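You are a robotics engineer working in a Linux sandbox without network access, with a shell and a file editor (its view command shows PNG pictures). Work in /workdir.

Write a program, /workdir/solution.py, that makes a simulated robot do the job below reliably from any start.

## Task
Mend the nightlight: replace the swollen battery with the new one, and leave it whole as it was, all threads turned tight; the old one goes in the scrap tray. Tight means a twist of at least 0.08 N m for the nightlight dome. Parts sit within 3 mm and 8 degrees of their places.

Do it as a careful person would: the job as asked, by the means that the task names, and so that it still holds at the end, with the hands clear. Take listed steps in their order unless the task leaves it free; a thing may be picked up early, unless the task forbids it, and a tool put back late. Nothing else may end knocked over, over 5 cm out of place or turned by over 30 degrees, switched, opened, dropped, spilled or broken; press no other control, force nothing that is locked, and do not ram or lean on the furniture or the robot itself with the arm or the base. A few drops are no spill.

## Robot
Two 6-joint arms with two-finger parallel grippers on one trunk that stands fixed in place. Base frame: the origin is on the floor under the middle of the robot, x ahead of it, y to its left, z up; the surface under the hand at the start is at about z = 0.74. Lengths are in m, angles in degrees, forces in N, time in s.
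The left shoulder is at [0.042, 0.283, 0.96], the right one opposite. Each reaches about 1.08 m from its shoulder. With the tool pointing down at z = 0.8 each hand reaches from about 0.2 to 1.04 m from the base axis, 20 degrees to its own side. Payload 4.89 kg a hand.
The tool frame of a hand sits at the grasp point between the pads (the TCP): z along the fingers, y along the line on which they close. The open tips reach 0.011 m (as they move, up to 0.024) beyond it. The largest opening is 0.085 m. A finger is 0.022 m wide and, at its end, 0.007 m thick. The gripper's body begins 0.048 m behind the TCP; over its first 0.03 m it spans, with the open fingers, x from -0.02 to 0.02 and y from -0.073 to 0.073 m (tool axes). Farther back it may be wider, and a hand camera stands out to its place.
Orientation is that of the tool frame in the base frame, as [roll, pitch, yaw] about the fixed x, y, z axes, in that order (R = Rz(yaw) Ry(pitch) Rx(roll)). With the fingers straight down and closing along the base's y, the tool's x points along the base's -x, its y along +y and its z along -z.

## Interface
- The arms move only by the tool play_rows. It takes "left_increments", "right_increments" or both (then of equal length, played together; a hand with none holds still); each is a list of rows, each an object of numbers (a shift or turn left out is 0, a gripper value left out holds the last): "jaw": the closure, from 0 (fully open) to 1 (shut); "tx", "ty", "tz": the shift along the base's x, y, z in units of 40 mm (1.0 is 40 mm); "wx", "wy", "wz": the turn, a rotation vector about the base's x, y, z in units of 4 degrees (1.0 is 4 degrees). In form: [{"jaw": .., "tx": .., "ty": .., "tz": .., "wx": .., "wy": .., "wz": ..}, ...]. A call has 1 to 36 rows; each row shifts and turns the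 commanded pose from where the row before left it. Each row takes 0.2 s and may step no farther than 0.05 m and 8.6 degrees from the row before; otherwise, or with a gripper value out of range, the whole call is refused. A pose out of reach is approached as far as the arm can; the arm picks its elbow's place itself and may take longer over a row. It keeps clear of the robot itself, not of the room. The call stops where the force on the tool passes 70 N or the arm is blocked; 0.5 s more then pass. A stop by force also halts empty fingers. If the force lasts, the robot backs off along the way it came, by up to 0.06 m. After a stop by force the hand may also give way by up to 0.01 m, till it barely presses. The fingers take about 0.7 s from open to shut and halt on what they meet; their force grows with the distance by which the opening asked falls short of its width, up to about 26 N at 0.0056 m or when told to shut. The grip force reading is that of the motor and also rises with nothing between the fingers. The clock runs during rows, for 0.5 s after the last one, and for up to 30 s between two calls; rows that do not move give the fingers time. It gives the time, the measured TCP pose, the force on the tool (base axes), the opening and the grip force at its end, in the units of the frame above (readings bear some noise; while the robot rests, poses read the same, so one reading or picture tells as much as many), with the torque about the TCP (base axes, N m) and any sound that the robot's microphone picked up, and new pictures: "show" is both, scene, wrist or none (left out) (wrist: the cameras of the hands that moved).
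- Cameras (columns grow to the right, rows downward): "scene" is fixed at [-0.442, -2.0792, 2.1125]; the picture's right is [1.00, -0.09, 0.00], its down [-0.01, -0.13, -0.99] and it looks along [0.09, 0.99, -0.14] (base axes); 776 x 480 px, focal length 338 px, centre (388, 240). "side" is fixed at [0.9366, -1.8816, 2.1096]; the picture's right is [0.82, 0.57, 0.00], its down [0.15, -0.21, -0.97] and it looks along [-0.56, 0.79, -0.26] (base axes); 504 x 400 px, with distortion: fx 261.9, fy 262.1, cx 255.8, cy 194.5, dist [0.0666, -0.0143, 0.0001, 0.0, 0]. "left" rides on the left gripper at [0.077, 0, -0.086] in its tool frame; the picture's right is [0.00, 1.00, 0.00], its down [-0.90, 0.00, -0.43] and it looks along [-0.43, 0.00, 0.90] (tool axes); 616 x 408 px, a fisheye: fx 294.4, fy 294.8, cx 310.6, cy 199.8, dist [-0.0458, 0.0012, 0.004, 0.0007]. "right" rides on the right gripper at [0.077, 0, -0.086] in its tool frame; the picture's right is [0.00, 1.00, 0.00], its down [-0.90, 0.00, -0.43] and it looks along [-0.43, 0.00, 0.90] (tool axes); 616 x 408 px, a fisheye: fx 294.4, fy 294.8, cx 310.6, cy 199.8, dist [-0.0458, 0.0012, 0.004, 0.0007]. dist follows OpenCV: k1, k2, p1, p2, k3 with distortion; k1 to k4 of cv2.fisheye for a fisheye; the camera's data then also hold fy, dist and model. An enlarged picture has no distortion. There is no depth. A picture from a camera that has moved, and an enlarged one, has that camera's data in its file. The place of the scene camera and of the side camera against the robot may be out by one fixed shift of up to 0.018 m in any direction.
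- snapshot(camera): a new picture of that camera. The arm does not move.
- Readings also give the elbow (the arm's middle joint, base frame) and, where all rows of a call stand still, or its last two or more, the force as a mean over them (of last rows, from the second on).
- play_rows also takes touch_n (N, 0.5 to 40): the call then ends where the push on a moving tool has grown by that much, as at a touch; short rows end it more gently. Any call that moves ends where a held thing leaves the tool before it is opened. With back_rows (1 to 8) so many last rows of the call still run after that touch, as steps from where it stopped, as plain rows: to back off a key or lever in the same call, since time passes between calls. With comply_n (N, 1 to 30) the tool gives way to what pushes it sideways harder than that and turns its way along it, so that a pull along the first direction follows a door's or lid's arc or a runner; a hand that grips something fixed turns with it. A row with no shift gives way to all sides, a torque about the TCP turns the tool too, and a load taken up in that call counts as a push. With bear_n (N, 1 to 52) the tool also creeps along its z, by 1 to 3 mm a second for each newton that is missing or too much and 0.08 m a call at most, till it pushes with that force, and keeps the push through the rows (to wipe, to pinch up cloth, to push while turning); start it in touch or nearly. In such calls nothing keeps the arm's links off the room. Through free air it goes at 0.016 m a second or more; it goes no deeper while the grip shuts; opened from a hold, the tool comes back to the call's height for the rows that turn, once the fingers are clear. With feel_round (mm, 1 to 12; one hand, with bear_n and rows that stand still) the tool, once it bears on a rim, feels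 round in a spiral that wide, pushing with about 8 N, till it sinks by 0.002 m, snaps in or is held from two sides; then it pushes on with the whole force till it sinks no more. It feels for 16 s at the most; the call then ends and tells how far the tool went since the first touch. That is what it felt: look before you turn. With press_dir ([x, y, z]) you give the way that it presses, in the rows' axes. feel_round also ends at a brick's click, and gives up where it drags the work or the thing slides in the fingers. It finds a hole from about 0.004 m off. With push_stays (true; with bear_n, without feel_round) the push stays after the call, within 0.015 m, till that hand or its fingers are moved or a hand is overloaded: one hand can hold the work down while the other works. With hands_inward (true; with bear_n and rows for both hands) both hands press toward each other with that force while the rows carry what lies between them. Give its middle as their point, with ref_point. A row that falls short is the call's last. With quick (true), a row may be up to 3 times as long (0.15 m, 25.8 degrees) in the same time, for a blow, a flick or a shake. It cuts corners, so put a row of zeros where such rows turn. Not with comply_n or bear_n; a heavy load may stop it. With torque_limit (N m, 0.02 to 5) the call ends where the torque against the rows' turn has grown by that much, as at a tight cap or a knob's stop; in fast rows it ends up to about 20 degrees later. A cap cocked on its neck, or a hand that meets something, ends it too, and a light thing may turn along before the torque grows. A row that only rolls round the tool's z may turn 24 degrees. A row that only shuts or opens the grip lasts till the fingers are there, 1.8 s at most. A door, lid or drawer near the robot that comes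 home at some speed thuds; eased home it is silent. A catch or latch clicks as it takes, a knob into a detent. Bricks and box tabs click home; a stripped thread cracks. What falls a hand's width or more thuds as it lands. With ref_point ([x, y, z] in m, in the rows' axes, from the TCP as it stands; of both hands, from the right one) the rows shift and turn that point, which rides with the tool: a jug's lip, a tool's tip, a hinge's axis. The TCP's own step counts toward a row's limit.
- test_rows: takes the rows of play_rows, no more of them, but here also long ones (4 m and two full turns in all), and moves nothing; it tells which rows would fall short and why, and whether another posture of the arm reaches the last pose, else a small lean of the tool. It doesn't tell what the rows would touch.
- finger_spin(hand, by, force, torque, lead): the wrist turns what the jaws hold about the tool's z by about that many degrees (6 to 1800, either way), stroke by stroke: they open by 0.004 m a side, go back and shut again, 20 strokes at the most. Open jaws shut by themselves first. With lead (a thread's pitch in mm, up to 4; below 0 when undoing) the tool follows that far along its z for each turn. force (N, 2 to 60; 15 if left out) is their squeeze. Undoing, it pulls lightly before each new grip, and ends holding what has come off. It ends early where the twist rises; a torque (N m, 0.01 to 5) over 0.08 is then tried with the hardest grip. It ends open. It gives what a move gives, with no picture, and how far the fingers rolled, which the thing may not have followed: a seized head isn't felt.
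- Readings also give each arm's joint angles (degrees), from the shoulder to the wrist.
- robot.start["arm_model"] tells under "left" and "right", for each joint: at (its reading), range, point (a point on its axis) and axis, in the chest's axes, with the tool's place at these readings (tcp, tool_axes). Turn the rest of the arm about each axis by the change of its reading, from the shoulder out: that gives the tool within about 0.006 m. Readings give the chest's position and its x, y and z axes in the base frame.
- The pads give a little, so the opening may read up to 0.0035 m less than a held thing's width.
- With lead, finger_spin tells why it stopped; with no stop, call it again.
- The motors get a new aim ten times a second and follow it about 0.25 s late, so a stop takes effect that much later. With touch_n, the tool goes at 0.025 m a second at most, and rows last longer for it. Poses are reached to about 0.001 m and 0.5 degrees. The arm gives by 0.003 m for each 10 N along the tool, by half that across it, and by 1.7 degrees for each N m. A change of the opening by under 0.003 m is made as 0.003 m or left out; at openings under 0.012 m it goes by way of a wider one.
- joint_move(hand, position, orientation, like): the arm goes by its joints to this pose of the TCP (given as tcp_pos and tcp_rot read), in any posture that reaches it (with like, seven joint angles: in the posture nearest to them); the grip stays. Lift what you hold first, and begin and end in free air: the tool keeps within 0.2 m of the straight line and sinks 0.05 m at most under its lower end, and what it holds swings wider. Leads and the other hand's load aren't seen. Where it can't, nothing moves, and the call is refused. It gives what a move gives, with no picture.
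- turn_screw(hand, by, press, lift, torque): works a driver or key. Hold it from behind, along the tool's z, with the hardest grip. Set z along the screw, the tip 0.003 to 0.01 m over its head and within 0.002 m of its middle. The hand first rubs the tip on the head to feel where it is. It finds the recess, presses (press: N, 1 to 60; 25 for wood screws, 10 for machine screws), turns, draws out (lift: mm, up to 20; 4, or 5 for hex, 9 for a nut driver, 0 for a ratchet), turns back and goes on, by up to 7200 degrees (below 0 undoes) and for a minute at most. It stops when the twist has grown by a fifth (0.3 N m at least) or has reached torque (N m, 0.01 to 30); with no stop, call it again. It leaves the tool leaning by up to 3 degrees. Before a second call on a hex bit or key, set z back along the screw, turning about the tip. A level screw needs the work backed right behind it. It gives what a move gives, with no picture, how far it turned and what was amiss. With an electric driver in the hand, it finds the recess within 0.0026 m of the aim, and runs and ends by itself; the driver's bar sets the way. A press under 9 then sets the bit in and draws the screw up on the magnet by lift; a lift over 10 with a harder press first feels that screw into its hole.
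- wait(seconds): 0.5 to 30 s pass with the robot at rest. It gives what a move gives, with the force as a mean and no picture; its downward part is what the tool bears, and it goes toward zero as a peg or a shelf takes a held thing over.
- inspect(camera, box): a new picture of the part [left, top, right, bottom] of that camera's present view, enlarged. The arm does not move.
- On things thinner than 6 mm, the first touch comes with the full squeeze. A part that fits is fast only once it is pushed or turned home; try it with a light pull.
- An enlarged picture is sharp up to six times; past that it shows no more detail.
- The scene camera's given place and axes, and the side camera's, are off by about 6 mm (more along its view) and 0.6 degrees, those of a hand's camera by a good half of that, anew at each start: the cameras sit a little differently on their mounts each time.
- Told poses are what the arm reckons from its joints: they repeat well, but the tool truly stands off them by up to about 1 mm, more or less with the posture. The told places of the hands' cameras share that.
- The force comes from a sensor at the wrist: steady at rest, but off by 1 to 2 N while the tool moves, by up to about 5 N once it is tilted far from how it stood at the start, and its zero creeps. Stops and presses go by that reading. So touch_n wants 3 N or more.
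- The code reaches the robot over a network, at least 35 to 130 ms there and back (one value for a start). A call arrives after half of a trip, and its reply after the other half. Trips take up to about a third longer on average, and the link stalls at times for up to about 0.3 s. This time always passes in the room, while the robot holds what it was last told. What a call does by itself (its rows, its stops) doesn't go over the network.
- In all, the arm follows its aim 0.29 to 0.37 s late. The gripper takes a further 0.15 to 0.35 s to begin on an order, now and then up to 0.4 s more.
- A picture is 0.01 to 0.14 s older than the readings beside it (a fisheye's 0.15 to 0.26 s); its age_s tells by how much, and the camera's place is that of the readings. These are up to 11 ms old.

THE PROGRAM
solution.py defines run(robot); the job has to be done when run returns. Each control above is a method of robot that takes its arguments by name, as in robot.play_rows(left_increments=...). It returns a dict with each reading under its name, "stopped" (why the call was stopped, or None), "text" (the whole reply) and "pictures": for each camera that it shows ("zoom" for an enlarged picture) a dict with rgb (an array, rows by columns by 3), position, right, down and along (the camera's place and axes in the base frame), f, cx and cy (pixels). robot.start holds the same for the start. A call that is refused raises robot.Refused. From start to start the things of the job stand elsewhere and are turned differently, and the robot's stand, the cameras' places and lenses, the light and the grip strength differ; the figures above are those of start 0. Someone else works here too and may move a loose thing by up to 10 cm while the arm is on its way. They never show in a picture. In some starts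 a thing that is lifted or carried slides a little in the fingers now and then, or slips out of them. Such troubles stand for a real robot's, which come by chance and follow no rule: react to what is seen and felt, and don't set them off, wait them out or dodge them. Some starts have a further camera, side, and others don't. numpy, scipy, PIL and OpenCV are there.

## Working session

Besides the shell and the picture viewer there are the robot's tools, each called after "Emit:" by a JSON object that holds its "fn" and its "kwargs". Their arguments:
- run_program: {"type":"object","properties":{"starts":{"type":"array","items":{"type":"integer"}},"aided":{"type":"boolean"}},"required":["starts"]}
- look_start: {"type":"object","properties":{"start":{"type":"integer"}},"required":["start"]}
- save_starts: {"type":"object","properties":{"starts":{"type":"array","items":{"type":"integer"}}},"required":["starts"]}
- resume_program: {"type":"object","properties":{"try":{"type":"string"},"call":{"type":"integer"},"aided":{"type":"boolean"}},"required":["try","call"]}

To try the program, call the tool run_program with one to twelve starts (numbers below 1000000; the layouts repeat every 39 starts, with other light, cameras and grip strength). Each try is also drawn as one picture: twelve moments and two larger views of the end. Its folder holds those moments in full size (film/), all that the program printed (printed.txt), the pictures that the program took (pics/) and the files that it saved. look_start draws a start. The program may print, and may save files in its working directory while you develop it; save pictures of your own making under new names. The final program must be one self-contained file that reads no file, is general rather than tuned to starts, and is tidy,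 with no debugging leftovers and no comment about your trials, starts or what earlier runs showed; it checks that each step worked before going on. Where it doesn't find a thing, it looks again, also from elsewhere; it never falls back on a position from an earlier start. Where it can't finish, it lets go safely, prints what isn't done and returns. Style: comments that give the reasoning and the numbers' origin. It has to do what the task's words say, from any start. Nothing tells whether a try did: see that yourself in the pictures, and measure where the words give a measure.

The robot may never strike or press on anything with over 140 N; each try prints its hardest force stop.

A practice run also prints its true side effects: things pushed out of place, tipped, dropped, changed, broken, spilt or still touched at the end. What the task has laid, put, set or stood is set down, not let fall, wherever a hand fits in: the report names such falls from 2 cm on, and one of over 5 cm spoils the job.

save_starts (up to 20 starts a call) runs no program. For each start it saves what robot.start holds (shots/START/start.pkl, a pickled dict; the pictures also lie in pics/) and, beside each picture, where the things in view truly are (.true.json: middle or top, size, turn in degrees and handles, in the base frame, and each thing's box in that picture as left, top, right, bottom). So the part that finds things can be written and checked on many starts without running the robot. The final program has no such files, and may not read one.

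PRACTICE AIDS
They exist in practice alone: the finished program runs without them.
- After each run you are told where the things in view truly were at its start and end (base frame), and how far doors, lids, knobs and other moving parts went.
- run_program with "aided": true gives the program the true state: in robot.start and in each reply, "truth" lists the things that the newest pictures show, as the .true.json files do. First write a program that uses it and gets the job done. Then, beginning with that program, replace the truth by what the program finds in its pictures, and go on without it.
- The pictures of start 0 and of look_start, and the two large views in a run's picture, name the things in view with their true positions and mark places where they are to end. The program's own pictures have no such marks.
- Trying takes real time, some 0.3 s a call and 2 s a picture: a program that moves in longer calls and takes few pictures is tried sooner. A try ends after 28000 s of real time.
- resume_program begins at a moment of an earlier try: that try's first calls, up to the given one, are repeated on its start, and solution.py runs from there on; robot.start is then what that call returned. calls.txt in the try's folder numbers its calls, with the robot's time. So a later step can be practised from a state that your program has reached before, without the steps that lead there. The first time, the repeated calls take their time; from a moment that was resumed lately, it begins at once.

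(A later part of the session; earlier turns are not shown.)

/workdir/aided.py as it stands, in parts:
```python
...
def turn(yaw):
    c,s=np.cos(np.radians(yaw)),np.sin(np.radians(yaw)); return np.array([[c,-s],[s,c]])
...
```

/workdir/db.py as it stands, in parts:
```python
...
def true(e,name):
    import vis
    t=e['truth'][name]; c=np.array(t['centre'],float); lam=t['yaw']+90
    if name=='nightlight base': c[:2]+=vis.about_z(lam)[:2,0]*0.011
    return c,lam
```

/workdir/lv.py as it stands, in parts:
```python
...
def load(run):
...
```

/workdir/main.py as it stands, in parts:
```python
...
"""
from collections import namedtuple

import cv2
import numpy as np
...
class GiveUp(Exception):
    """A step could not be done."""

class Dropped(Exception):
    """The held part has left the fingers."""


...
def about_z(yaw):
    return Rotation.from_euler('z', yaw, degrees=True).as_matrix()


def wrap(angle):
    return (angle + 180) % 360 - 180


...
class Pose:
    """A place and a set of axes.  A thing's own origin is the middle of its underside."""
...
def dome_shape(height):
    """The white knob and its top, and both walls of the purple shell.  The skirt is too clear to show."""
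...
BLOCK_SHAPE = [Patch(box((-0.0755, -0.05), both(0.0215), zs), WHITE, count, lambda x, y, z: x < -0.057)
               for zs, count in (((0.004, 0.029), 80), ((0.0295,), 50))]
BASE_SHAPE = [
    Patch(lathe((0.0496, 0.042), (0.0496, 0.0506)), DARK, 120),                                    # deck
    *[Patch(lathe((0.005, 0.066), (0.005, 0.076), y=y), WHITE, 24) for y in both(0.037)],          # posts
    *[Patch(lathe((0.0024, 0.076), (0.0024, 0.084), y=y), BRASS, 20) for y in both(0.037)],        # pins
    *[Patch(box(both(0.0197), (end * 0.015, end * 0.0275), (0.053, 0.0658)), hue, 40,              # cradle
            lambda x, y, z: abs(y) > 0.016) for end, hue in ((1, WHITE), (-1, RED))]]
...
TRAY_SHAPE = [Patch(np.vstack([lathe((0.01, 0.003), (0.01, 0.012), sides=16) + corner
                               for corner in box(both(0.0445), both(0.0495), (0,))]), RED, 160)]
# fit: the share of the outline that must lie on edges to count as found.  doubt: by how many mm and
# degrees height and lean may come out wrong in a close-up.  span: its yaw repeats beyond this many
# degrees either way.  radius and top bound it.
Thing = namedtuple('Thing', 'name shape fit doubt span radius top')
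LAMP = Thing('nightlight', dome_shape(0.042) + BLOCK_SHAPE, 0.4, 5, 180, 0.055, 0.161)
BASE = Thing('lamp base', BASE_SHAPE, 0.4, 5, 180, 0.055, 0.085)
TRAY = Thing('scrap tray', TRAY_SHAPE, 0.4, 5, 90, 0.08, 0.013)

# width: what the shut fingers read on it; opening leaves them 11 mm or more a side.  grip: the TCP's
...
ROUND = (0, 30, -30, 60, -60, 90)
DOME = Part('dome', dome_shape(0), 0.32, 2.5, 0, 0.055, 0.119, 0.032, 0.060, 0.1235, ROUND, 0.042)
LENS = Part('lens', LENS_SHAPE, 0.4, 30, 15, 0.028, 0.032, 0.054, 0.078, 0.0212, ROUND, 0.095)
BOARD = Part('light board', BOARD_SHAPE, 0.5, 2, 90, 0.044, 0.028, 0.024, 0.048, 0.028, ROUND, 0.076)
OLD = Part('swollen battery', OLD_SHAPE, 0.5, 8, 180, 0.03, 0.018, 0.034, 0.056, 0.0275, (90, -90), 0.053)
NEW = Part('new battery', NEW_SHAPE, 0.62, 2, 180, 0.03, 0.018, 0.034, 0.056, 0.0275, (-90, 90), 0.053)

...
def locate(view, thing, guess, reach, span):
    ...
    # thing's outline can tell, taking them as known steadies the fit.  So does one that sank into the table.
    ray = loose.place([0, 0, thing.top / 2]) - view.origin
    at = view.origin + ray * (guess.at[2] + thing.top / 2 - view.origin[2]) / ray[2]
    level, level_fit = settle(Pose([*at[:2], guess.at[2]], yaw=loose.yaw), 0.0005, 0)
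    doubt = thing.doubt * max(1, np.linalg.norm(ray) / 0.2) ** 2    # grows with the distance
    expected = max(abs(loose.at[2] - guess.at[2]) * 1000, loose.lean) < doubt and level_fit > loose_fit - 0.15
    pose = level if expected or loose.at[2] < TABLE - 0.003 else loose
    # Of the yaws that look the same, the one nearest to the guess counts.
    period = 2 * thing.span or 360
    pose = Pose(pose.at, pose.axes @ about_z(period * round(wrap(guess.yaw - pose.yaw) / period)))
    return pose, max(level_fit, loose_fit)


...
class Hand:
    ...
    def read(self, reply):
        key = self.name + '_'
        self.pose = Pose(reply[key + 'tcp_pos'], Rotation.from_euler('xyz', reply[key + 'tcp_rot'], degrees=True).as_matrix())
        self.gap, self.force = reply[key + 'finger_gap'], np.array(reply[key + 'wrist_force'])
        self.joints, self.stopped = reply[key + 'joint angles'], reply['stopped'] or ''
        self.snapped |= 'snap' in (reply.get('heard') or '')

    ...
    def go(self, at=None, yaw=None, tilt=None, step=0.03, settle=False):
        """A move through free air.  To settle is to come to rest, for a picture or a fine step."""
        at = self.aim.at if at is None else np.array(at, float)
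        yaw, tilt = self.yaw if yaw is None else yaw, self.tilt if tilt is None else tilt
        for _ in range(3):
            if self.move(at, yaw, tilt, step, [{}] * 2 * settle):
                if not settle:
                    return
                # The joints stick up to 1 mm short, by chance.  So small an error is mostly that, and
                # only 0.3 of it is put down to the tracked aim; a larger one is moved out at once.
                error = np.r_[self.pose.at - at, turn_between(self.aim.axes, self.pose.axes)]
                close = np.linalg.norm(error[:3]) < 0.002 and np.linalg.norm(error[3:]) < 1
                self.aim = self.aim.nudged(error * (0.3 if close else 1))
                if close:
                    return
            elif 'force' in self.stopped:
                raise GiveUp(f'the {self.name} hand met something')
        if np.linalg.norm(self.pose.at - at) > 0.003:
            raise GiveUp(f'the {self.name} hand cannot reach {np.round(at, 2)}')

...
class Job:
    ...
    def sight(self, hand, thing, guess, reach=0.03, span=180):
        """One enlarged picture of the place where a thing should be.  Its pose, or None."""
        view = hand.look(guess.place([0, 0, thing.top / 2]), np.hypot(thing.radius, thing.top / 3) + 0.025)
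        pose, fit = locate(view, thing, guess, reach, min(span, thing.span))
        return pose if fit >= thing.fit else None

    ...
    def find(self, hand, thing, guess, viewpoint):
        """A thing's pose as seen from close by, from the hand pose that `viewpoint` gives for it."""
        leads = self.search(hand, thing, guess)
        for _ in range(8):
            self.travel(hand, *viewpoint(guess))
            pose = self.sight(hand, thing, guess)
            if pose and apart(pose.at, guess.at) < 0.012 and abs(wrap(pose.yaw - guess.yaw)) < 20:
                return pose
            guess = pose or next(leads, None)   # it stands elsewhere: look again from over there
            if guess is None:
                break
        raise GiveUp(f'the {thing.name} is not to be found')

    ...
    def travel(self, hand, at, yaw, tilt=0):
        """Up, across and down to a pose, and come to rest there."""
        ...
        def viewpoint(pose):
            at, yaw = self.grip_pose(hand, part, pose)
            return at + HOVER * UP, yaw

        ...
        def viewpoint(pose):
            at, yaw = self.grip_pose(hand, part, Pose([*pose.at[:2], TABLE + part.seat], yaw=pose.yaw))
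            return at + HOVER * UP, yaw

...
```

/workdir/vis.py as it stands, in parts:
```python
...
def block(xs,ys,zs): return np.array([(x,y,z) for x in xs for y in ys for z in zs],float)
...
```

```bash
cd /workdir && sed -n 760,1100p main.py; cat mk.sh; cat dev_tail.py; cat inj_tail.py
```

```text
            rim = Pose(pose.at, yaw=pose.yaw + turn).place([(-0.077, 0, 0), (0, 0.04, 0), (0, -0.04, 0)])
            room = min([0.1] + [apart(rim, at).min() for at in crowd if apart(at, pose.at) > 0.04])
            untried = all(45 < (pose.yaw + turn - snag) % 180 < 135 for snag in snags)
            return hand.wrist_yaw(pose.yaw + turn, pose.at)[1] < 165, untried, round(room, 2)

        return pose.place([0, 0, part.grip]), hand.wrist_yaw(pose.yaw + max(part.turns, key=merit), pose.at)[0]

    def find_part(self, hand, part):
        def viewpoint(pose):
            at, yaw = self.grip_pose(hand, part, pose)
            return at + HOVER * UP, yaw

        hand.set_gap(part.opening)
        self.places[part.name] = self.find(hand, part, self.places[part.name], viewpoint)
        return self.places[part.name]

    def reach_round(self, hand, part, pose, snags=()):
        """Lower the open fingers to either side of a part.  Tells whether they got there."""
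        at, yaw = self.grip_pose(hand, part, pose, snags)
        hand.go(at + HOVER * UP, yaw, settle=True)
        # Where a finger keeps landing on something low, such as a tray's rim, a shallower grip has to do.
        return hand.feel(at) or hand.pose.at[2] < at[2] + 0.003 + 0.002 * len(snags)

    def grip(self, hand, part):
        """Find a part and shut the fingers on it.  Gives the pose that it was found in."""
        misses = []
        for _ in range(5):
            pose = self.find_part(hand, part)
            # Someone may have moved it since the picture: then the fingers touch it early, or it stands
            # askew between them, or they shut on nothing.  If it has not moved, something was in the way.
            if self.reach_round(hand, part, pose, [yaw for at, yaw in misses if apart(at, pose.at) < 0.005]):
                now = self.sight(hand, part, pose, span=24) or pose
                if apart(now.at, pose.at) < 0.005 and hand.shut_on(part.width):
                    return pose
            else:
                misses.append((pose.at, hand.yaw))
            hand.set_gap(part.opening)
            hand.go_to_height(pose.at[2] + part.grip + HOVER)
        raise GiveUp(f'the fingers get no grip on the {part.name}')

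    def take(self, hand, part):
        """Grip a part and draw it free, unless it is held already."""
        if hand.part:
            return
        pose = self.grip(hand, part)
        if part is DOME and self.on_lamp(pose):
            self.unscrew(hand, pose)
            return
        hand.take(part, pose.yaw, hand.pose.at[2] - pose.at[2])
        # The catches let go at 4 N (board) and 8 N (battery); nothing is pulled much harder.
        if not hand.feel_to_height(hand.aim.at[2] + 0.016, force=20, step=0.003):
            raise GiveUp(f'the {part.name} does not come free')

    def unscrew(self, hand, pose):
        """Undo the gripped dome until a light pull lifts it."""
        yaw, loose = hand.yaw, self.seat_of(DOME).at[2] + PITCH + DOME.grip
        free = pose.at[2] > self.seat_of(DOME).at[2] + 0.75 * PITCH
        for _ in range(4):
            if not free and 'still held' not in hand.spin(-720):
                hand.set_gap(DOME.opening)
                hand.feel_to_height(loose)
                if not hand.shut_on(DOME.width):
                    break
            hand.take(DOME, hand.yaw, DOME.grip)
            if hand.feel_to_height(loose + 0.025, force=8, step=0.003):
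                hand.go(yaw=yaw)
                return
            hand.part, free = None, False
        raise GiveUp('the dome does not come off')

    def set_down(self, hand, target):
        part = hand.part
        self.carry(hand, target)
        z = self.hand_pose(hand, target)[0][2]
        # The part may have slid down in the fingers, so all the way is felt for, the last of it slowly.
        if hand.feel_to_height(z + 0.01) and hand.feel_to_height(z - 0.006, force=3, step=0.002):
            raise GiveUp(f'there is nothing under the {part.name}')
        if hand.pose.at[2] > z + 0.012:
            raise GiveUp(f'the place for the {part.name} is not clear')
        hand.release(part.opening)
        self.places[part.name] = target
        hand.go_to_height(z + HOVER)

    def lower_into_lamp(self, hand, target):
        """Set the held part into its seat, measuring first how it now lies in the fingers.  Tells whether
        it got there."""
        part = hand.part
        for _ in range(2):
            self.carry(hand, target)
            seen = self.sight(hand, part, hand.pose @ hand.held, reach=0.012, span=24)
            if seen:
                hand.held = hand.pose.inverse() @ seen
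            at, yaw, tilt = self.hand_pose(hand, target)
            hand.go([*at[:2], hand.aim.at[2]], yaw, tilt, step=0.01, settle=True)
            # A part that is in rests up to 2 mm high, on its catch.  One that misses rests 6 mm high or
            # more, on the pins, the spindle, the neck or the cradle's rim.  Mere rubbing is pushed through.
            if hand.feel_to_height(at[2] + 0.013):
                for force in (3, 7):
                    if hand.pose.at[2] > at[2] + 0.004:
                        hand.feel_to_height(at[2] - 0.005, force=force, step=0.002)
            if 0.004 < hand.pose.at[2] - at[2] < 0.015:
                hand.bear(8, feel_round=4)
            if hand.pose.at[2] < at[2] + 0.005:
                return True
        return False

    def snap_in(self, hand, target):
        """Push the held part home.  If no click is heard, the fingers may have slid: press it from above."""
        part = hand.part
        hand.bear(SNAP_FORCE)
        hand.release(part.opening)
        if not hand.snapped:
            gap, height = PRESS[part.name]
            hand.go_to_height(target.at[2] + height + 0.012)
            hand.set_gap(gap)
            hand.feel_to_height(target.at[2] + height - 0.004, step=0.002)
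            hand.bear(SNAP_FORCE + 7)

    def measure_lamp(self, hand, part):
        """The lamp's pose, from what `part` sits on.  It is taken with the camera that also measures the
        part, so that the camera's errors cancel."""
        thing, guess = (BOARD, self.seat_of(BOARD)) if part is LENS or part is DOME else (BASE, self.base)

        def viewpoint(pose):
            at, yaw = self.grip_pose(hand, part, Pose([*pose.at[:2], TABLE + part.seat], yaw=pose.yaw))
            return at + HOVER * UP, yaw

        hand.set_gap(FULL_GAP)
        self.move_lamp_to(self.find(hand, thing, guess, viewpoint))

    def is_seated(self, hand, part, above=0.0):
        """Let go of a part that has just been fitted, and look at it."""
        hand.release(part.opening)
        self.places[part.name] = self.seat_of(part).raised(above)
        hand.go_to_height(self.places[part.name].at[2] + part.grip + HOVER)
        # The lamp gives a little while a part is felt in, so it is measured anew.  Board and dome hide it,
        # but they can only lie as low as their seats where they are centred on it.
        hides_lamp = part.radius > 0.04
        if not hides_lamp:
            self.measure_lamp(hand, part)
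        pose, seat = self.find_part(hand, part), self.seat_of(part).raised(above)
        yaw_off = abs(wrap(pose.yaw - seat.yaw)) if part.span > 15 else 0
        # The task allows 3 mm and 8 degrees; a part that rides on something is 4 mm high or more.
        return (apart(pose.at, seat.at) < (0.012 if hides_lamp else 0.0025) and pose.at[2] < seat.at[2] + 0.0025
                and max(pose.lean, yaw_off) < 6)

    def with_retries(self, hand, part, attempt):
        """Repeat `attempt` until it tells of success, picking the part up anew wherever it has fallen."""
        for _ in range(5):
            try:
                if attempt():
                    return
            except Dropped:
                under = (hand.pose @ hand.held)
                over_lamp = apart(under.at, self.base.at) < 0.02
                self.places[part.name] = Pose([*under.at[:2], self.seat_of(part).at[2] + 0.003 if over_lamp else TABLE],
                                              yaw=under.yaw)
        raise GiveUp(f'the {part.name} would not stay in the fingers or in its place')

    # --- the steps

    def survey(self):
        """Find the things from high above, and plan where the work is done."""
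        hands, views, found = (self.left, self.right), [], {}
        for hand in hands:
            hand.calibrate()
        for x, y in ((0.68, 0.22), (0.62, 0.34), (0.72, 0.15)):
            for hand in hands:
                hand.go([x, hand.side * y, 1.14], 0, 6, settle=True)
                views.append(hand.look())
            # Three overlapping circles cover what the hands reach of the table.  A thing is looked for in
            # the likeliest first, and the nearer camera has the say.
            for thing, ys, z in ((LAMP, (0, 0.3, -0.3), TABLE), (NEW, (0.3, 0, -0.3), TABLE + TRAY_FLOOR),
                                 (TRAY, (-0.3, 0, 0.3), TABLE)):
                sightings = (locate(view, thing, Pose([0.78, y, z]), 0.27, thing.span) for y in ys
                             for view in (views[-2:] if y >= 0 else views[:-3:-1]))
                found[thing.name] = found.get(thing.name) or next(
                    (Pose([*pose.at[:2], z], yaw=pose.yaw) for pose, fit in sightings
                     if fit >= max(thing.fit, 0.55) and abs(pose.at[2] - z) < 0.012), None)
            if all(found.values()):
                break
        else:
            raise GiveUp('not to be seen: ' + ', '.join(name for name, pose in found.items() if not pose))
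        self.base, self.tray = found[LAMP.name], found[TRAY.name]
        self.places = {part.name: self.seat_of(part) for part in (DOME, LENS, BOARD, OLD)}
        self.places[NEW.name] = found[NEW.name]
        floor = Floor(views, self.base)
        self.work = floor.work_place(self.base)
        self.spots = floor.parking(self.work, self.tray)

    def fetch_lamp(self):
        self.stand_by(self.right)
        self.hold_lamp(LAMP)
        self.home = self.base
        self.slide_lamp(self.work)

    def park(self, part):
        def attempt():
            self.take(self.right, part)
            self.set_down(self.right, self.spots[part.name])
            return True

        self.with_retries(self.right, part, attempt)
        self.check_hold()

    def scrap_old_battery(self):
        hand = self.right

        def viewpoint(tray):    # 5 cm past the tray's middle, so that the battery doesn't hide it
            return tray.at + Pose([0, 0, 0.07], yaw=hand.yaw).place([0.05, 0, 0]), hand.yaw

        def attempt():
            self.take(hand, OLD)
            yaw = (hand.pose @ hand.held).yaw
            self.carry(hand, Pose(viewpoint(self.tray)[0], yaw=yaw))
            self.tray = self.find(hand, TRAY, self.tray, viewpoint)
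            self.set_down(hand, Pose([*self.tray.at[:2], TABLE + TRAY_FLOOR], yaw=yaw))
            pose = self.find_part(hand, OLD)
            self.tray = self.sight(hand, TRAY, self.tray) or self.find(hand, TRAY, self.tray, viewpoint)
            return apart(pose.at, self.tray.at) < 0.02      # so it lies within the rim all round

        self.with_retries(hand, OLD, attempt)
        self.stand_by(hand)

    def fit_new_battery(self):
        hand = self.left
        self.let_go_of_lamp()

        def viewpoint(base):    # 5 cm past the lamp, so that the battery doesn't hide it
            at, yaw, _ = self.hand_pose(hand, base.raised(BASE.top + 0.02))
            return at + 0.05 * about_z(yaw)[:, 0], yaw

        def attempt():
            self.take(hand, NEW)
            self.carry(hand, self.seat_of(NEW))
            self.move_lamp_to(self.find(hand, BASE, self.base, viewpoint))
            hand.snapped = False
            if not self.lower_into_lamp(hand, self.seat_of(NEW)):
                return False
            self.snap_in(hand, self.seat_of(NEW))
            return self.is_seated(hand, NEW)

        self.with_retries(hand, NEW, attempt)
        self.hold_lamp(BASE)
        self.slide_lamp(self.work)

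    def put_back(self, part):
        """Fit the board, the lens or the dome with the right hand."""
        hand = self.right
        above = PITCH * (part is DOME)

        def attempt():
            if hand.part or self.on_lamp(self.places[part.name]):   # it did not go in: clear the view first
                self.park(part)
            self.measure_lamp(hand, part)
            self.take(hand, part)
            hand.snapped = False
            if not self.lower_into_lamp(hand, self.seat_of(part).raised(above)):
                return False
            if part is BOARD:
                self.snap_in(hand, self.seat_of(part))
            return self.is_seated(hand, part, above) and (part is not DOME or self.tighten(hand))

        self.with_retries(hand, part, attempt)
        self.check_hold()

    def tighten(self, hand):
        """Turn the loose dome home, gripping it anew so that the wrist turns about its axis."""
        self.check_hold()
        if not self.reach_round(hand, DOME, self.places[DOME.name]):
            return False
        # A dome that is cocked also stops the wrist, but then it stands high.
        tight = 'rose to the torque' in hand.spin(720, torque=TIGHT)
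        return self.is_seated(hand, DOME) and tight

    def return_lamp(self):
        self.stand_by(self.right)
        self.slide_lamp(self.home)
        self.let_go_of_lamp()
        pose = self.find(self.left, LAMP, self.home, self.over_block)
        self.stand_by(self.left)
        if apart(pose.at, self.home.at) > 0.03:
            raise GiveUp('the lamp does not stand where it stood')

    def let_go_safely(self):
        """Set down what is held, over its own spot if that can be reached, and lift both hands clear."""
        for hand in (self.right, self.left):
            try:
                if hand is self.left and self.holding:
                    self.let_go_of_lamp()
                elif hand.part:
                    self.set_down(hand, self.spots.get(hand.part.name, self.places[hand.part.name]))
            except (GiveUp, Dropped, hand.robot.Refused):
                pass
            try:
                if hand.part:
                    hand.feel_to_height(TABLE + hand.part.grip)
                hand.release(min(hand.gap + 0.02, FULL_GAP))
                hand.go_to_height(max(hand.aim.at[2], TABLE + LAMP.top + 0.05))
            except (GiveUp, Dropped, hand.robot.Refused):
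                hand.release(FULL_GAP)


def run(robot):
    job = Job(robot)
    steps = [('find the things', job.survey),
             ('take hold of the lamp', job.fetch_lamp),
             ('take off the dome', lambda: job.park(DOME)),
             ('take off the lens', lambda: job.park(LENS)),
             ('take off the light board', lambda: job.park(BOARD)),
             ('lay the swollen battery in the scrap tray', job.scrap_old_battery),
             ('put in the new battery', job.fit_new_battery),
             ('put back the light board', lambda: job.put_back(BOARD)),
             ('put back the lens', lambda: job.put_back(LENS)),
             ('screw the dome on tight', lambda: job.put_back(DOME)),
             ('slide the lamp back', job.return_lamp)]
    for done, (_, step) in enumerate(steps):
        try:
            step()
        except (GiveUp, Dropped, robot.Refused) as trouble:
            job.let_go_safely()
            print(f'Stopped: {trouble}. Not done: ' + '; '.join(name for name, _ in steps[done:]) + '.')
            return
    print('The nightlight is mended.')
#!/bin/bash
cd /workdir
case "$1" in clean) cp main.py solution.py;; inj) cat main.py dev_tail.py inj_tail.py > solution.py;; *) cat main.py dev_tail.py > solution.py;; esac
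python3 -c "import solution"; wc -l solution.py


# ===== development logging =====
import pickle as _pk, time as _tm, traceback as _tb, sys as _sy
_LOG, _TXT, _N, _TRUTH = [], [], [0], {}
def _say(*a): _TXT.append(' '.join(str(x) for x in a))
def _r(a, k=1000, d=1): return np.round(np.asarray(a, float) * k, d).tolist()
class _Spy:
    def __init__(s, robot): s._r = robot; s.start = robot.start; s.Refused = robot.Refused; s.t = 0
    def __getattr__(s, name):
        f = getattr(s._r, name)
        def call(**k):
            _N[0] += 1
            fr = _sy._getframe(1); st = []
            while fr and fr.f_code.co_name != 'run': st.append(fr.f_code.co_name); fr = fr.f_back
            st = '.'.join(x for x in st[::-1] if x not in ('play', 'move', '<lambda>', 'attempt', 'with_retries', '_run', 'go_to_height', 'feel_to_height'))
            o = f(**k); s.t = o.get('t', s.t)
            _TRUTH.update({t['name']: t for t in o.get('truth', [])})
            if name in ('snapshot', 'inspect'): return o
            h = k.get('hand') or ('left' if 'left_increments' in k else 'right')
            opt = {a: b for a, b in k.items() if 'increments' not in a and a != 'hand'}
            ex = [l[:150] for l in o['text'].split('\n') if l and not l.startswith(('t:', 'left_', 'right_', 'chest', 'head ')) and 'joints allow' not in l]
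            ex = [('TOUCH' if 'changed by as much' in l else l) for l in ex]
            _say(f"{_N[0]} t{o['t']:.0f} {h[0]} {st} {opt or ''} {_r(o[h + '_tcp_pos'])} g{o[h + '_finger_gap'] * 1000:.1f} F{_r(o[h + '_wrist_force'], 1, 0)}", *ex)
            return o
        return call
_locate, _run, _calibrate = locate, run, Hand.calibrate
def locate(view, thing, guess, reach, span):
    pose, fit = _locate(view, thing, guess, reach, span)
    _say(f"   SEE #{len(_LOG)} {thing.name} fit {fit:.2f}{' LOW' if fit < thing.fit else ''} at {_r(pose.at)} yaw {pose.yaw:.1f} lean {pose.lean:.1f} d {_r(pose.at - guess.at) if reach < 0.1 else ''}")
    _LOG.append(dict(thing=thing.name, pic={**view.camera, 'rgb': cv2.imencode('.jpg', view.camera['rgb'][..., ::-1], [1, 95])[1]}, origin=view.origin,
                     guess=(guess.at, guess.axes), pose=(pose.at, pose.axes), fit=fit, reach=reach, span=span, call=_N[0], truth=dict(_TRUTH)))
    return pose, fit
def _cal(s): _calibrate(s); _say('   MOUNT', s.name, _r(s.mount_error))
Hand.calibrate = _cal
def run(robot):
    spy = _Spy(robot)
    try: _run(spy)
    except Exception: print(_tb.format_exc()[-900:])
    finally:
        print('calls', _N[0], 't', spy.t)
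        open('log.txt', 'w').write('\n'.join(_TXT) + '\n'); _pk.dump(_LOG, open('log.pkl', 'wb'))


# ===== fault injection =====
_INJ = {}
def _shift(pose, rng):
    a = rng.uniform(0, 2 * np.pi); d = rng.uniform(0.05, 0.1)
    return Pose(pose.at + [d * np.cos(a), d * np.sin(a), 0], yaw=pose.yaw + rng.uniform(-15, 15))
def _once(key):
    if key in _INJ['todo']: _INJ['todo'].remove(key); _say('   INJECT', key); return True
_survey, _hold, _find_part, _carry, _reach, _snap, _lower = Job.survey, Job.hold_lamp, Job.find_part, Job.carry, Job.reach_round, Job.snap_in, Job.lower_into_lamp
def survey(s):
    rng = _INJ['rng'] = np.random.default_rng(int(abs(s.left.pose.at[0] * 1e4 + s.right.pose.at[1] * 1e7)))
    _INJ['todo'] = [k for k in _MENU if rng.random() < _P]; print('inject', _INJ['todo'])
    _survey(s)
    if _once('tray'): s.tray = _shift(s.tray, rng)
    if _once('new'): s.places[NEW.name] = _shift(s.places[NEW.name], rng)
def hold_lamp(s, thing):
    if _once('lamp ' + thing.name): s.move_lamp_to(_shift(s.base, _INJ['rng']))
    _hold(s, thing)
def find_part(s, hand, part):
    if part is BOARD and not s.on_lamp(s.places[part.name]) and _once('board'): s.places[part.name] = _shift(s.places[part.name], _INJ['rng'])
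    return _find_part(s, hand, part)
def carry(s, hand, target):
    part = hand.part; up = s.on_lamp(target)
    if part is NEW and _once('lamp battery'):
        s.move_lamp_to(_shift(s.base, _INJ['rng'])); target = s.seat_of(NEW)
    if apart(hand.aim.at, target.at) > 0.17 and _once(f"drop {part.name} {'in' if up else 'out'}"):
        way = (target.at - hand.aim.at); way /= np.linalg.norm(way[:2])
        mid = hand.aim.at + 0.03 * way if up else target.at - 0.03 * way
        _carry(s, hand, Pose([*mid[:2], TABLE], target.axes))
        hand.play([{'jaw': 0.0, 'tx': way[0] / 4, 'ty': way[1] / 4}] * 3 + [{'jaw': 1.0}])
        hand.play([{'jaw': 1.0}])
    if apart(hand.aim.at, s.base.at) < 0.01 and not up and _once(f"drop {part.name} lamp"):
        hand.release(part.opening); raise Dropped
    _carry(s, hand, target)
def reach_round(s, hand, part, pose, snags=()):
    if not s.on_lamp(pose) and _once('snag ' + part.name): return False
    return _reach(s, hand, part, pose, snags)
def snap_in(s, hand, target):
    if _once('deaf ' + hand.part.name):
        part = hand.part; hand.bear(8); hand.release(part.opening); hand.part = part; b = hand.bear; n = [0]
        def bear(f, **o):
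            n[0] += 1
            if n[0] > 1: b(f, **o)
        hand.bear = bear
        try: return _snap(s, hand, target)
        finally: del hand.bear
    _snap(s, hand, target)
Job.survey, Job.hold_lamp, Job.find_part, Job.carry, Job.reach_round, Job.snap_in = survey, hold_lamp, find_part, carry, reach_round, snap_in
_MENU = ['tray', 'new', 'lamp nightlight', 'lamp lamp base', 'lamp battery', 'board', 'snag lens', 'snag light board', 'snag dome', 'deaf new battery', 'deaf light board',
         'drop dome out', 'drop lens out', 'drop swollen battery out', 'drop light board in', 'drop new battery in', 'drop light board lamp', 'drop lens lamp', 'drop swollen battery lamp']
_P = 0.4
_MENU += ['lamp battery', 'drop lens lamp', 'drop lens in', 'drop dome in', 'drop dome lamp']
```

```bash
cd /workdir && ls; ls shots | wc -l; ls runs | tail -20; python3 - <<'E'
import json,glob
for s in range(0,3):
    for f in sorted(glob.glob(f'shots/{s}/**/*right*.true.json',recursive=True)):
        print(f); print(open(f).read()[:1500])
    break
E
```

```text
aided.py
cal.pkl
d1.txt
d2.txt
db.py
dev_tail.py
e1.py
ev.py
fitdims.py
inj_tail.py
kin.py
lg.py
lib0.py
lv.py
main.py
main_v1.py
mk.sh
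mm.py
mont.py
mv.py
o1.py
o10.py
o2.py
o3.py
o4.py
o5.py
o6.py
o7.py
o8.py
o9.py
ol.py
ol2.py
ol3.py
ortho.py
pics
rg.py
rl.py
runs
shapes.py
shots
sm.py
solution.py
start0
t1.py
t2.py
t3.py
t4.py
t5.py
t6.py
t7.py
tab.py
tv.py
v
vis.py
39
022_start46
022_start51
023_start41
023_start43
023_start44
023_start45
023_start48
023_start50
024_start52
024_start54
024_start56
024_start58
024_start60
024_start61
024_start72
024_start75
024_start80
024_start83
024_start88
024_start89
shots/0/pics/000_right.true.json
{"time_s": 0.0, "things": [{"name": "nightlight base", "centre": [0.814, -0.039, 0.782], "size": [0.108, 0.13, 0.085], "yaw": -108.0, "tilt": 0, "foot_top_z": [0.74, 0.825], "box": [412, 208, 470, 255]}, {"name": "prism lens", "centre": [0.824, -0.042, 0.851], "size": [0.054, 0.054, 0.032], "yaw": -108.0, "tilt": 0, "foot_top_z": [0.835, 0.867], "box": [445, 262, 472, 291]}, {"name": "new battery", "centre": [0.817, 0.286, 0.753], "size": [0.05, 0.034, 0.018], "yaw": -87.0, "tilt": 0, "foot_top_z": [0.744, 0.762], "box": [542, 225, 563, 244]}, {"name": "light board", "centre": [0.824, -0.042, 0.83], "size": [0.088, 0.088, 0.028], "yaw": -108.0, "tilt": 0, "foot_top_z": [0.816, 0.844], "box": [436, 246, 473, 284]}, {"name": "nightlight dome", "centre": [0.824, -0.042, 0.842], "size": [0.108, 0.108, 0.119], "yaw": -108.0, "tilt": 0, "foot_top_z": [0.782, 0.901], "box": [419, 229, 486, 309]}, {"name": "lamp scrap", "top": [0.802, -0.331, 0.744], "size": [0.114, 0.104], "yaw": -62.0}, {"name": "scrap tray", "centre": [0.802, -0.331, 0.746], "size": [0.12, 0.11, 0.013], "yaw": -62.0, "tilt": 0, "foot_top_z": [0.74, 0.753], "box": [230, 200, 317, 274]}, {"name": "spares tray", "centre": [0.817, 0.286, 0.746], "size": [0.12, 0.11, 0.013], "yaw": -87.0, "tilt": 0, "foot_top_z":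 [0.74, 0.753], "box": [528, 210, 572, 257]}]}
```

```bash
cd /workdir && cat sm.py; echo ------; cat lv.py; echo ------; cat rg.py; echo -----; cat tv.py
```

```text
import sys,glob,re
# prints only what is unusual in the runs' logs
for d in sorted(glob.glob(f'runs/{sys.argv[1]}*')):
    try: L=open(d+'/log.txt').read().split('\n')
    except FileNotFoundError: print(d,'no log'); continue
    out=[]; n=0; prev=''
    for l in L:
        odd=False
        if 'SEE' in l:
            m=re.search(r'lean ([\d.]+) d (\[.*\])?',l); dd=eval(m.group(2)) if m.group(2) else [0,0,0]
            odd='LOW' in l or (m.group(2) and (float(m.group(1))>1.2 or max(map(abs,dd))>6 or abs(dd[2])>2.6))
        elif 'INJECT' in l: odd=True
        elif 'MOUNT' not in l and l:
            F=eval(re.search(r'F(\[.*?\])',l).group(1))
            odd=('search' in l or 'feel_round' in l or 'let_go_safely' in l or 'out of reach' in l or 'thud' in l or 'crack' in l
                 or ('stopped' in l and 'come off its thread' not in l and 'rose to the torque' not in l)
                 or ('TOUCH' in l and "'touch_n': 3" not in l and "'touch_n': 7" not in l) or (max(map(abs,F))>7 and 'bear' not in l) or 'snap_in.feel' in l)
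        if odd: out.append(l.replace('find_part.find.travel','fft').replace('.0,',',').replace('.0]',']')[:int(sys.argv[2]) if len(sys.argv)>2 else 190])
    T='\n'.join(L)
    print('==',d,'calls',L[-2].split()[0],'snaps',T.count('snap')-T.count('snap_in'),'grips',len(re.findall(r'grip.shut_on',T)),'spins',T.count(".spin "))
    for l in out[:int(sys.argv[3]) if len(sys.argv)>3 else 14]: print('  ',l)
------
import pickle,cv2,numpy as np,sys,glob
import main as M, db
from o2 import draw
THINGS={t.name:t for t in (M.LAMP,M.BASE,M.TRAY,M.DOME,M.LENS,M.BOARD,M.OLD,M.NEW)}
def load(run):
    import json,os
    f=glob.glob(f'runs/{run}log.pkl' if run.endswith('/') else f'runs/{run}*/log.pkl')[0]; L=pickle.load(open(f,'rb'))
    J=[(j,json.load(open(j))) for j in sorted(glob.glob(os.path.dirname(f)+'/pics/*.json')) if 'true' not in j]
    for e in L:
        jp=cv2.imdecode(e['pic']['rgb'],1)
        c=[cv2.imread(j[:-4]+'png') for j,m in J if 'position' in m and np.allclose(m['position'],e['pic']['position'],atol=2e-4)]
        c=sorted((x for x in c if x.shape==jp.shape),key=lambda x:cv2.absdiff(x,jp).mean())
        e['pic']['rgb']=(c[0] if c else jp)[...,::-1].copy(); e['png']=bool(c)
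        e['view']=M.View(e['pic'],e['origin']-np.array(e['pic']['position'])); e['thing']=THINGS[e['thing']]
        e['guess']=M.Pose(*e['guess']); e['pose']=M.Pose(*e['pose'])
    return L
if __name__=='__main__':
    L=load(sys.argv[1]); ks=[int(k) for k in sys.argv[2].split(',')]; w=int(sys.argv[3]) if len(sys.argv)>3 else 380
    db.show([draw(L[k]['view'],L[k]['thing'].shape,L[k]['pose']) for k in ks],1540//w,w,labels=[f"{k} {L[k]['thing'].name} {L[k]['fit']:.2f}" for k in ks])
------
# regression: re-run locate on logged pictures, compare with logged result and truth
import sys,glob,numpy as np,main as M,lv
from multiprocessing import Pool
N={'dome':('nightlight dome',0.0595),'lens':('prism lens',0.016),'light board':('light board',0.014),'new battery':('new battery',0.009),'swollen battery':('swollen battery',0.009),'lamp base':('nightlight base',0.042),'nightlight':('nightlight base',0.042),'scrap tray':('scrap tray',0.006)}
def err(e,p):
    n,h=N[e['thing'].name]; t=e['truth'].get(n)
    if not t: return None
    c=np.array(t['centre']); lam=t['yaw']+90
    if 'base' in n: c[:2]+=M.about_z(lam)[:2,0]*0.011
    return (p.place([0,0,h])-c)*1000
def one(d):
    out=[]
    for k,e in enumerate(lv.load(d+'/')if 0 else lv.load(d)):
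        if len(sys.argv)>2 and e['thing'].name not in sys.argv[2:]: continue
        p,f=M.locate(e['view'],e['thing'],e['guess'],e['reach'],e['span'])
        out.append((d,k,e['thing'].name,e['reach']>0.1,e['fit'],f,err(e,e['pose']),err(e,p),e['thing'].fit,p.lean))
    return out
if __name__=='__main__':
    ds=[d.split('/')[1]+'/' for r in sys.argv[1].split(',') for d in sorted(glob.glob(f'runs/{r}*'))]
    R=[r for o in Pool(2).map(one,ds) for r in o]
    for n in N:
        for far in (0,1):
            S=[r for r in R if r[2]==n and r[3]==far and r[6] is not None and min(r[4:6])>=r[8]]
            if S:
                a,b=(np.array([r[i] for r in S]) for i in (6,7))
                print(f"{n:16} far{far} n{len(S):3} fit {np.mean([r[4] for r in S]):.2f}->{np.mean([r[5] for r in S]):.2f} min {min(r[5] for r in S):.2f} xy rms {np.sqrt((a[:,:2]**2).sum(1).mean()):.2f}->{np.sqrt((b[:,:2]**2).sum(1).mean()):.2f} max {np.hypot(*a[:,:2].T).max():.1f}->{np.hypot(*b[:,:2].T).max():.1f} zmax {abs(a[:,2]).max():.1f}->{abs(b[:,2]).max():.1f}")
    for r in R:
        if (r[4]>=r[8])!=(r[5]>=r[8]) or (r[6] is not None and r[5]>=r[8] and np.linalg.norm(r[6]-r[7])>(3 if r[3] else 1.2)): print(r[:3],f'{r[4]:.2f}->{r[5]:.2f}',None if r[6] is None else np.round(r[6],1),None if r[7] is None else np.round(r[7],1),round(r[9],1))
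-----
import sys,numpy as np,main as M,lv
N={'dome':('nightlight dome',0.0595),'lens':('prism lens',0.016),'light board':('light board',0.014),'new battery':('new battery',0.009),'swollen battery':('swollen battery',0.009),'lamp base':('nightlight base',0.042),'nightlight':('nightlight base',0.042),'scrap tray':('scrap tray',0.006)}
L=lv.load(sys.argv[1])
for k in map(int,sys.argv[2].split(',')):
    e=L[k]; n,h=N[e['thing'].name]; t=e['truth'][n]; c=np.array(t['centre']); lam=t['yaw']+90
    if 'base' in n: c[:2]+=M.about_z(lam)[:2,0]*0.011
    print(k,n,'err',np.round((e['pose'].place([0,0,h])-c)*1000,1),'yaw',round(M.wrap(e['pose'].yaw-lam),1),'lean',round(e['pose'].lean,1),'true',t['centre'],t['yaw'],t['tilt'])
```

```bash
cd /workdir && python3 - <<'E'
import json,glob,numpy as np
R=[]
for s in range(39):
    T={}
    for f in sorted(glob.glob(f'shots/{s}/**/*.true.json',recursive=True)):
        for t in json.load(open(f))['things']: T[t['name']]=t
    b=T.get('nightlight base'); n=T.get('new battery'); tr=T.get('scrap tray')
    R.append((s,b and b['centre'][:2], b and b['yaw']+90, n and n['centre'][:2], n and n['yaw']+90, tr and tr['centre'][:2]))
for r in R: print(r)
E
```

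```text
(0, [0.814, -0.039], -18.0, [0.817, 0.286], 3.0, [0.802, -0.331])
(1, [0.801, 0.105], -37.0, [0.822, 0.272], 5.0, None)
(2, [0.866, 0.052], -2.0, [0.858, 0.269], -3.0, None)
(3, [0.768, -0.095], -31.0, [0.776, 0.299], -2.0, [0.793, -0.335])
(4, [0.722, 0.014], -26.0, [0.827, 0.363], -29.0, [0.787, -0.234])
(5, [0.802, 0.095], 5.0, [0.741, 0.299], -4.0, [0.832, -0.323])
(6, [0.726, 0.078], -31.0, [0.729, 0.373], 28.0, [0.786, -0.245])
(7, [0.775, 0.194], -50.0, [0.817, 0.388], 2.0, [0.879, -0.24])
(8, [0.702, -0.05], 18.0, [0.73, 0.297], -31.0, [0.817, -0.325])
(9, [0.698, -0.081], -43.0, [0.732, 0.34], 28.0, [0.82, -0.273])
(10, [0.687, -0.051], 0.0, [0.802, 0.275], 29.0, [0.792, -0.356])
(11, [0.801, 0.063], -51.0, [0.763, 0.383], 11.0, None)
(12, [0.841, -0.116], 15.0, [0.73, 0.249], -5.0, None)
(13, [0.85, 0.063], -2.0, [0.822, 0.292], -15.0, [0.809, -0.357])
(14, [0.751, 0.11], -12.0, [0.736, 0.35], -8.0, [0.792, -0.29])
(15, [0.7, -0.041], 44.0, [0.808, 0.261], -22.0, [0.801, -0.321])
(16, [0.846, -0.087], 5.0, [0.728, 0.261], -12.0, [0.787, -0.33])
(17, [0.875, -0.111], -20.0, [0.827, 0.234], -18.0, None)
(18, [0.774, 0.082], -60.0, [0.769, 0.261], 23.0, [0.814, -0.321])
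(19, [0.877, -0.057], -46.0, [0.878, 0.268], 37.0, [0.863, -0.358])
(20, [0.795, 0.081], -22.0, [0.732, 0.281], -3.0, None)
(21, [0.894, 0.142], 0.0, [0.838, 0.31], 2.0, [0.912, -0.314])
(22, [0.767, 0.214], 5.0, [0.782, 0.378], 29.0, [0.811, -0.249])
(23, [0.819, 0.082], -23.0, [0.806, 0.273], -1.0, None)
(24, [0.714, -0.046], -3.0, [0.796, 0.274], -3.0, [0.798, -0.34])
(25, [0.807, 0.158], 40.0, [0.752, 0.401], -1.0, [0.793, -0.229])
(26, [0.843, 0.128], -12.0, [0.816, 0.295], -15.0, None)
(27, [0.702, 0.198], -16.0, [0.798, 0.399], -25.0, [0.798, -0.222])
(28, [0.828, -0.079], 0.0, [0.777, 0.295], 31.0, [0.797, -0.332])
(29, [0.767, 0.143], -4.0, [0.769, 0.325], 30.0, None)
(30, [0.784, 0.128], 19.0, [0.849, 0.311], 17.0, None)
(31, [0.855, 0.137], 22.0, [0.826, 0.311], 7.0, [0.854, -0.31])
(32, [0.9, -0.117], 10.0, [0.884, 0.241], -22.0, None)
(33, [0.706, 0.092], -33.0, [0.749, 0.335], -5.0, [0.796, -0.292])
(34, [0.774, -0.132], -27.0, [0.799, 0.293], 6.0, [0.79, -0.341])
(35, [0.805, 0.061], 25.0, [0.815, 0.241], 33.0, None)
(36, [0.757, 0.049], 49.0, [0.804, 0.261], 0.0, [0.809, -0.323])
(37, [0.749, 0.075], -43.0, [0.794, 0.283], 25.0, [0.84, -0.361])
(38, [0.692, -0.01], 20.0, [0.778, 0.286], -32.0, None)
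```

```bash
cd /workdir && cp main.py main_v2.py && python3 - <<'E'
s=open('main.py').read()
def rep(a,b,n=1):
    global s
    assert s.count(a)==n,(a,s.count(a))
    s=s.replace(a,b)
rep('''# degrees height and lean may come out wrong in a close-up.  span: its yaw repeats beyond this many
# degrees either way.  radius and top bound it.
Thing = namedtuple('Thing', 'name shape fit doubt span radius top')
LAMP = Thing('nightlight', dome_shape(0.042) + BLOCK_SHAPE, 0.4, 5, 180, 0.055, 0.161)
BASE = Thing('lamp base', BASE_SHAPE, 0.4, 5, 180, 0.055, 0.085)
TRAY = Thing('scrap tray', TRAY_SHAPE, 0.4, 5, 90, 0.08, 0.013)
''','''# degrees height and lean may come out wrong in a close-up.  span: its yaw is sought this far either way;
# for the lamp that is the half turn in which a hand gets at the block.  period: it looks the same again
# after this turn.  radius and top bound it.
Thing = namedtuple('Thing', 'name shape fit doubt span period radius top')
LAMP = Thing('nightlight', dome_shape(0.042) + BLOCK_SHAPE, 0.4, 5, 90, 360, 0.055, 0.161)
BASE = Thing('lamp base', BASE_SHAPE, 0.4, 5, 90, 360, 0.055, 0.085)
TRAY = Thing('scrap tray', TRAY_SHAPE, 0.4, 5, 90, 180, 0.08, 0.013)
''')
rep("0.32, 2.5, 0, 0.055","0.32, 2.5, 0, 360, 0.055")
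rep("0.4, 30, 15, 0.028","0.4, 30, 15, 30, 0.028")
rep("0.5, 2, 90, 0.044","0.5, 2, 90, 180, 0.044")
rep("0.5, 8, 180, 0.03,","0.5, 8, 180, 360, 0.03,")
rep("0.62, 2, 180, 0.03,","0.62, 2, 180, 360, 0.03,")
rep('''    period = 2 * thing.span or 360
    pose = Pose(pose.at, pose.axes @ about_z(period * round(wrap(guess.yaw - pose.yaw) / period)))
    return pose, max(level_fit, loose_fit)
''','''    turn = thing.period * round(wrap(guess.yaw - pose.yaw) / thing.period)
    return Pose(pose.at, pose.axes @ about_z(turn)), max(level_fit, loose_fit)
''')
rep('''class Dropped(Exception):''','''class OutOfReach(GiveUp):
    """The arm does not get to a pose."""


class Dropped(Exception):''')
rep("raise GiveUp(f'the {self.name} hand cannot reach","raise OutOfReach(f'the {self.name} hand cannot reach")
rep('''            self.travel(hand, *viewpoint(guess))
            pose = self.sight(hand, thing, guess)
''','''            with suppress(OutOfReach):      # the guess may be wrong, and that shows from nearly there too
                self.travel(hand, *viewpoint(guess))
            pose = self.sight(hand, thing, guess)
''')
rep("from collections import namedtuple\n","from collections import namedtuple\nfrom contextlib import suppress\n")
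open('main.py','w').write(s)
E
./mk.sh; export OMP_NUM_THREADS=1; time python3 rg.py 021,022,024 nightlight "lamp base"
```

```text
1131 solution.py
lamp base        far0 n124 fit 0.69->0.70 min 0.53 xy rms 1.10->1.10 max 2.6->2.6 zmax 2.3->2.3
nightlight       far0 n 62 fit 0.55->0.55 min 0.46 xy rms 1.38->1.38 max 2.5->2.5 zmax 1.6->1.6
nightlight       far1 n 33 fit 0.65->0.66 min 0.51 xy rms 3.00->3.00 max 6.4->6.4 zmax 0.2->0.2
real	2m26.532s
user	4m32.609s
sys	0m7.245s
```

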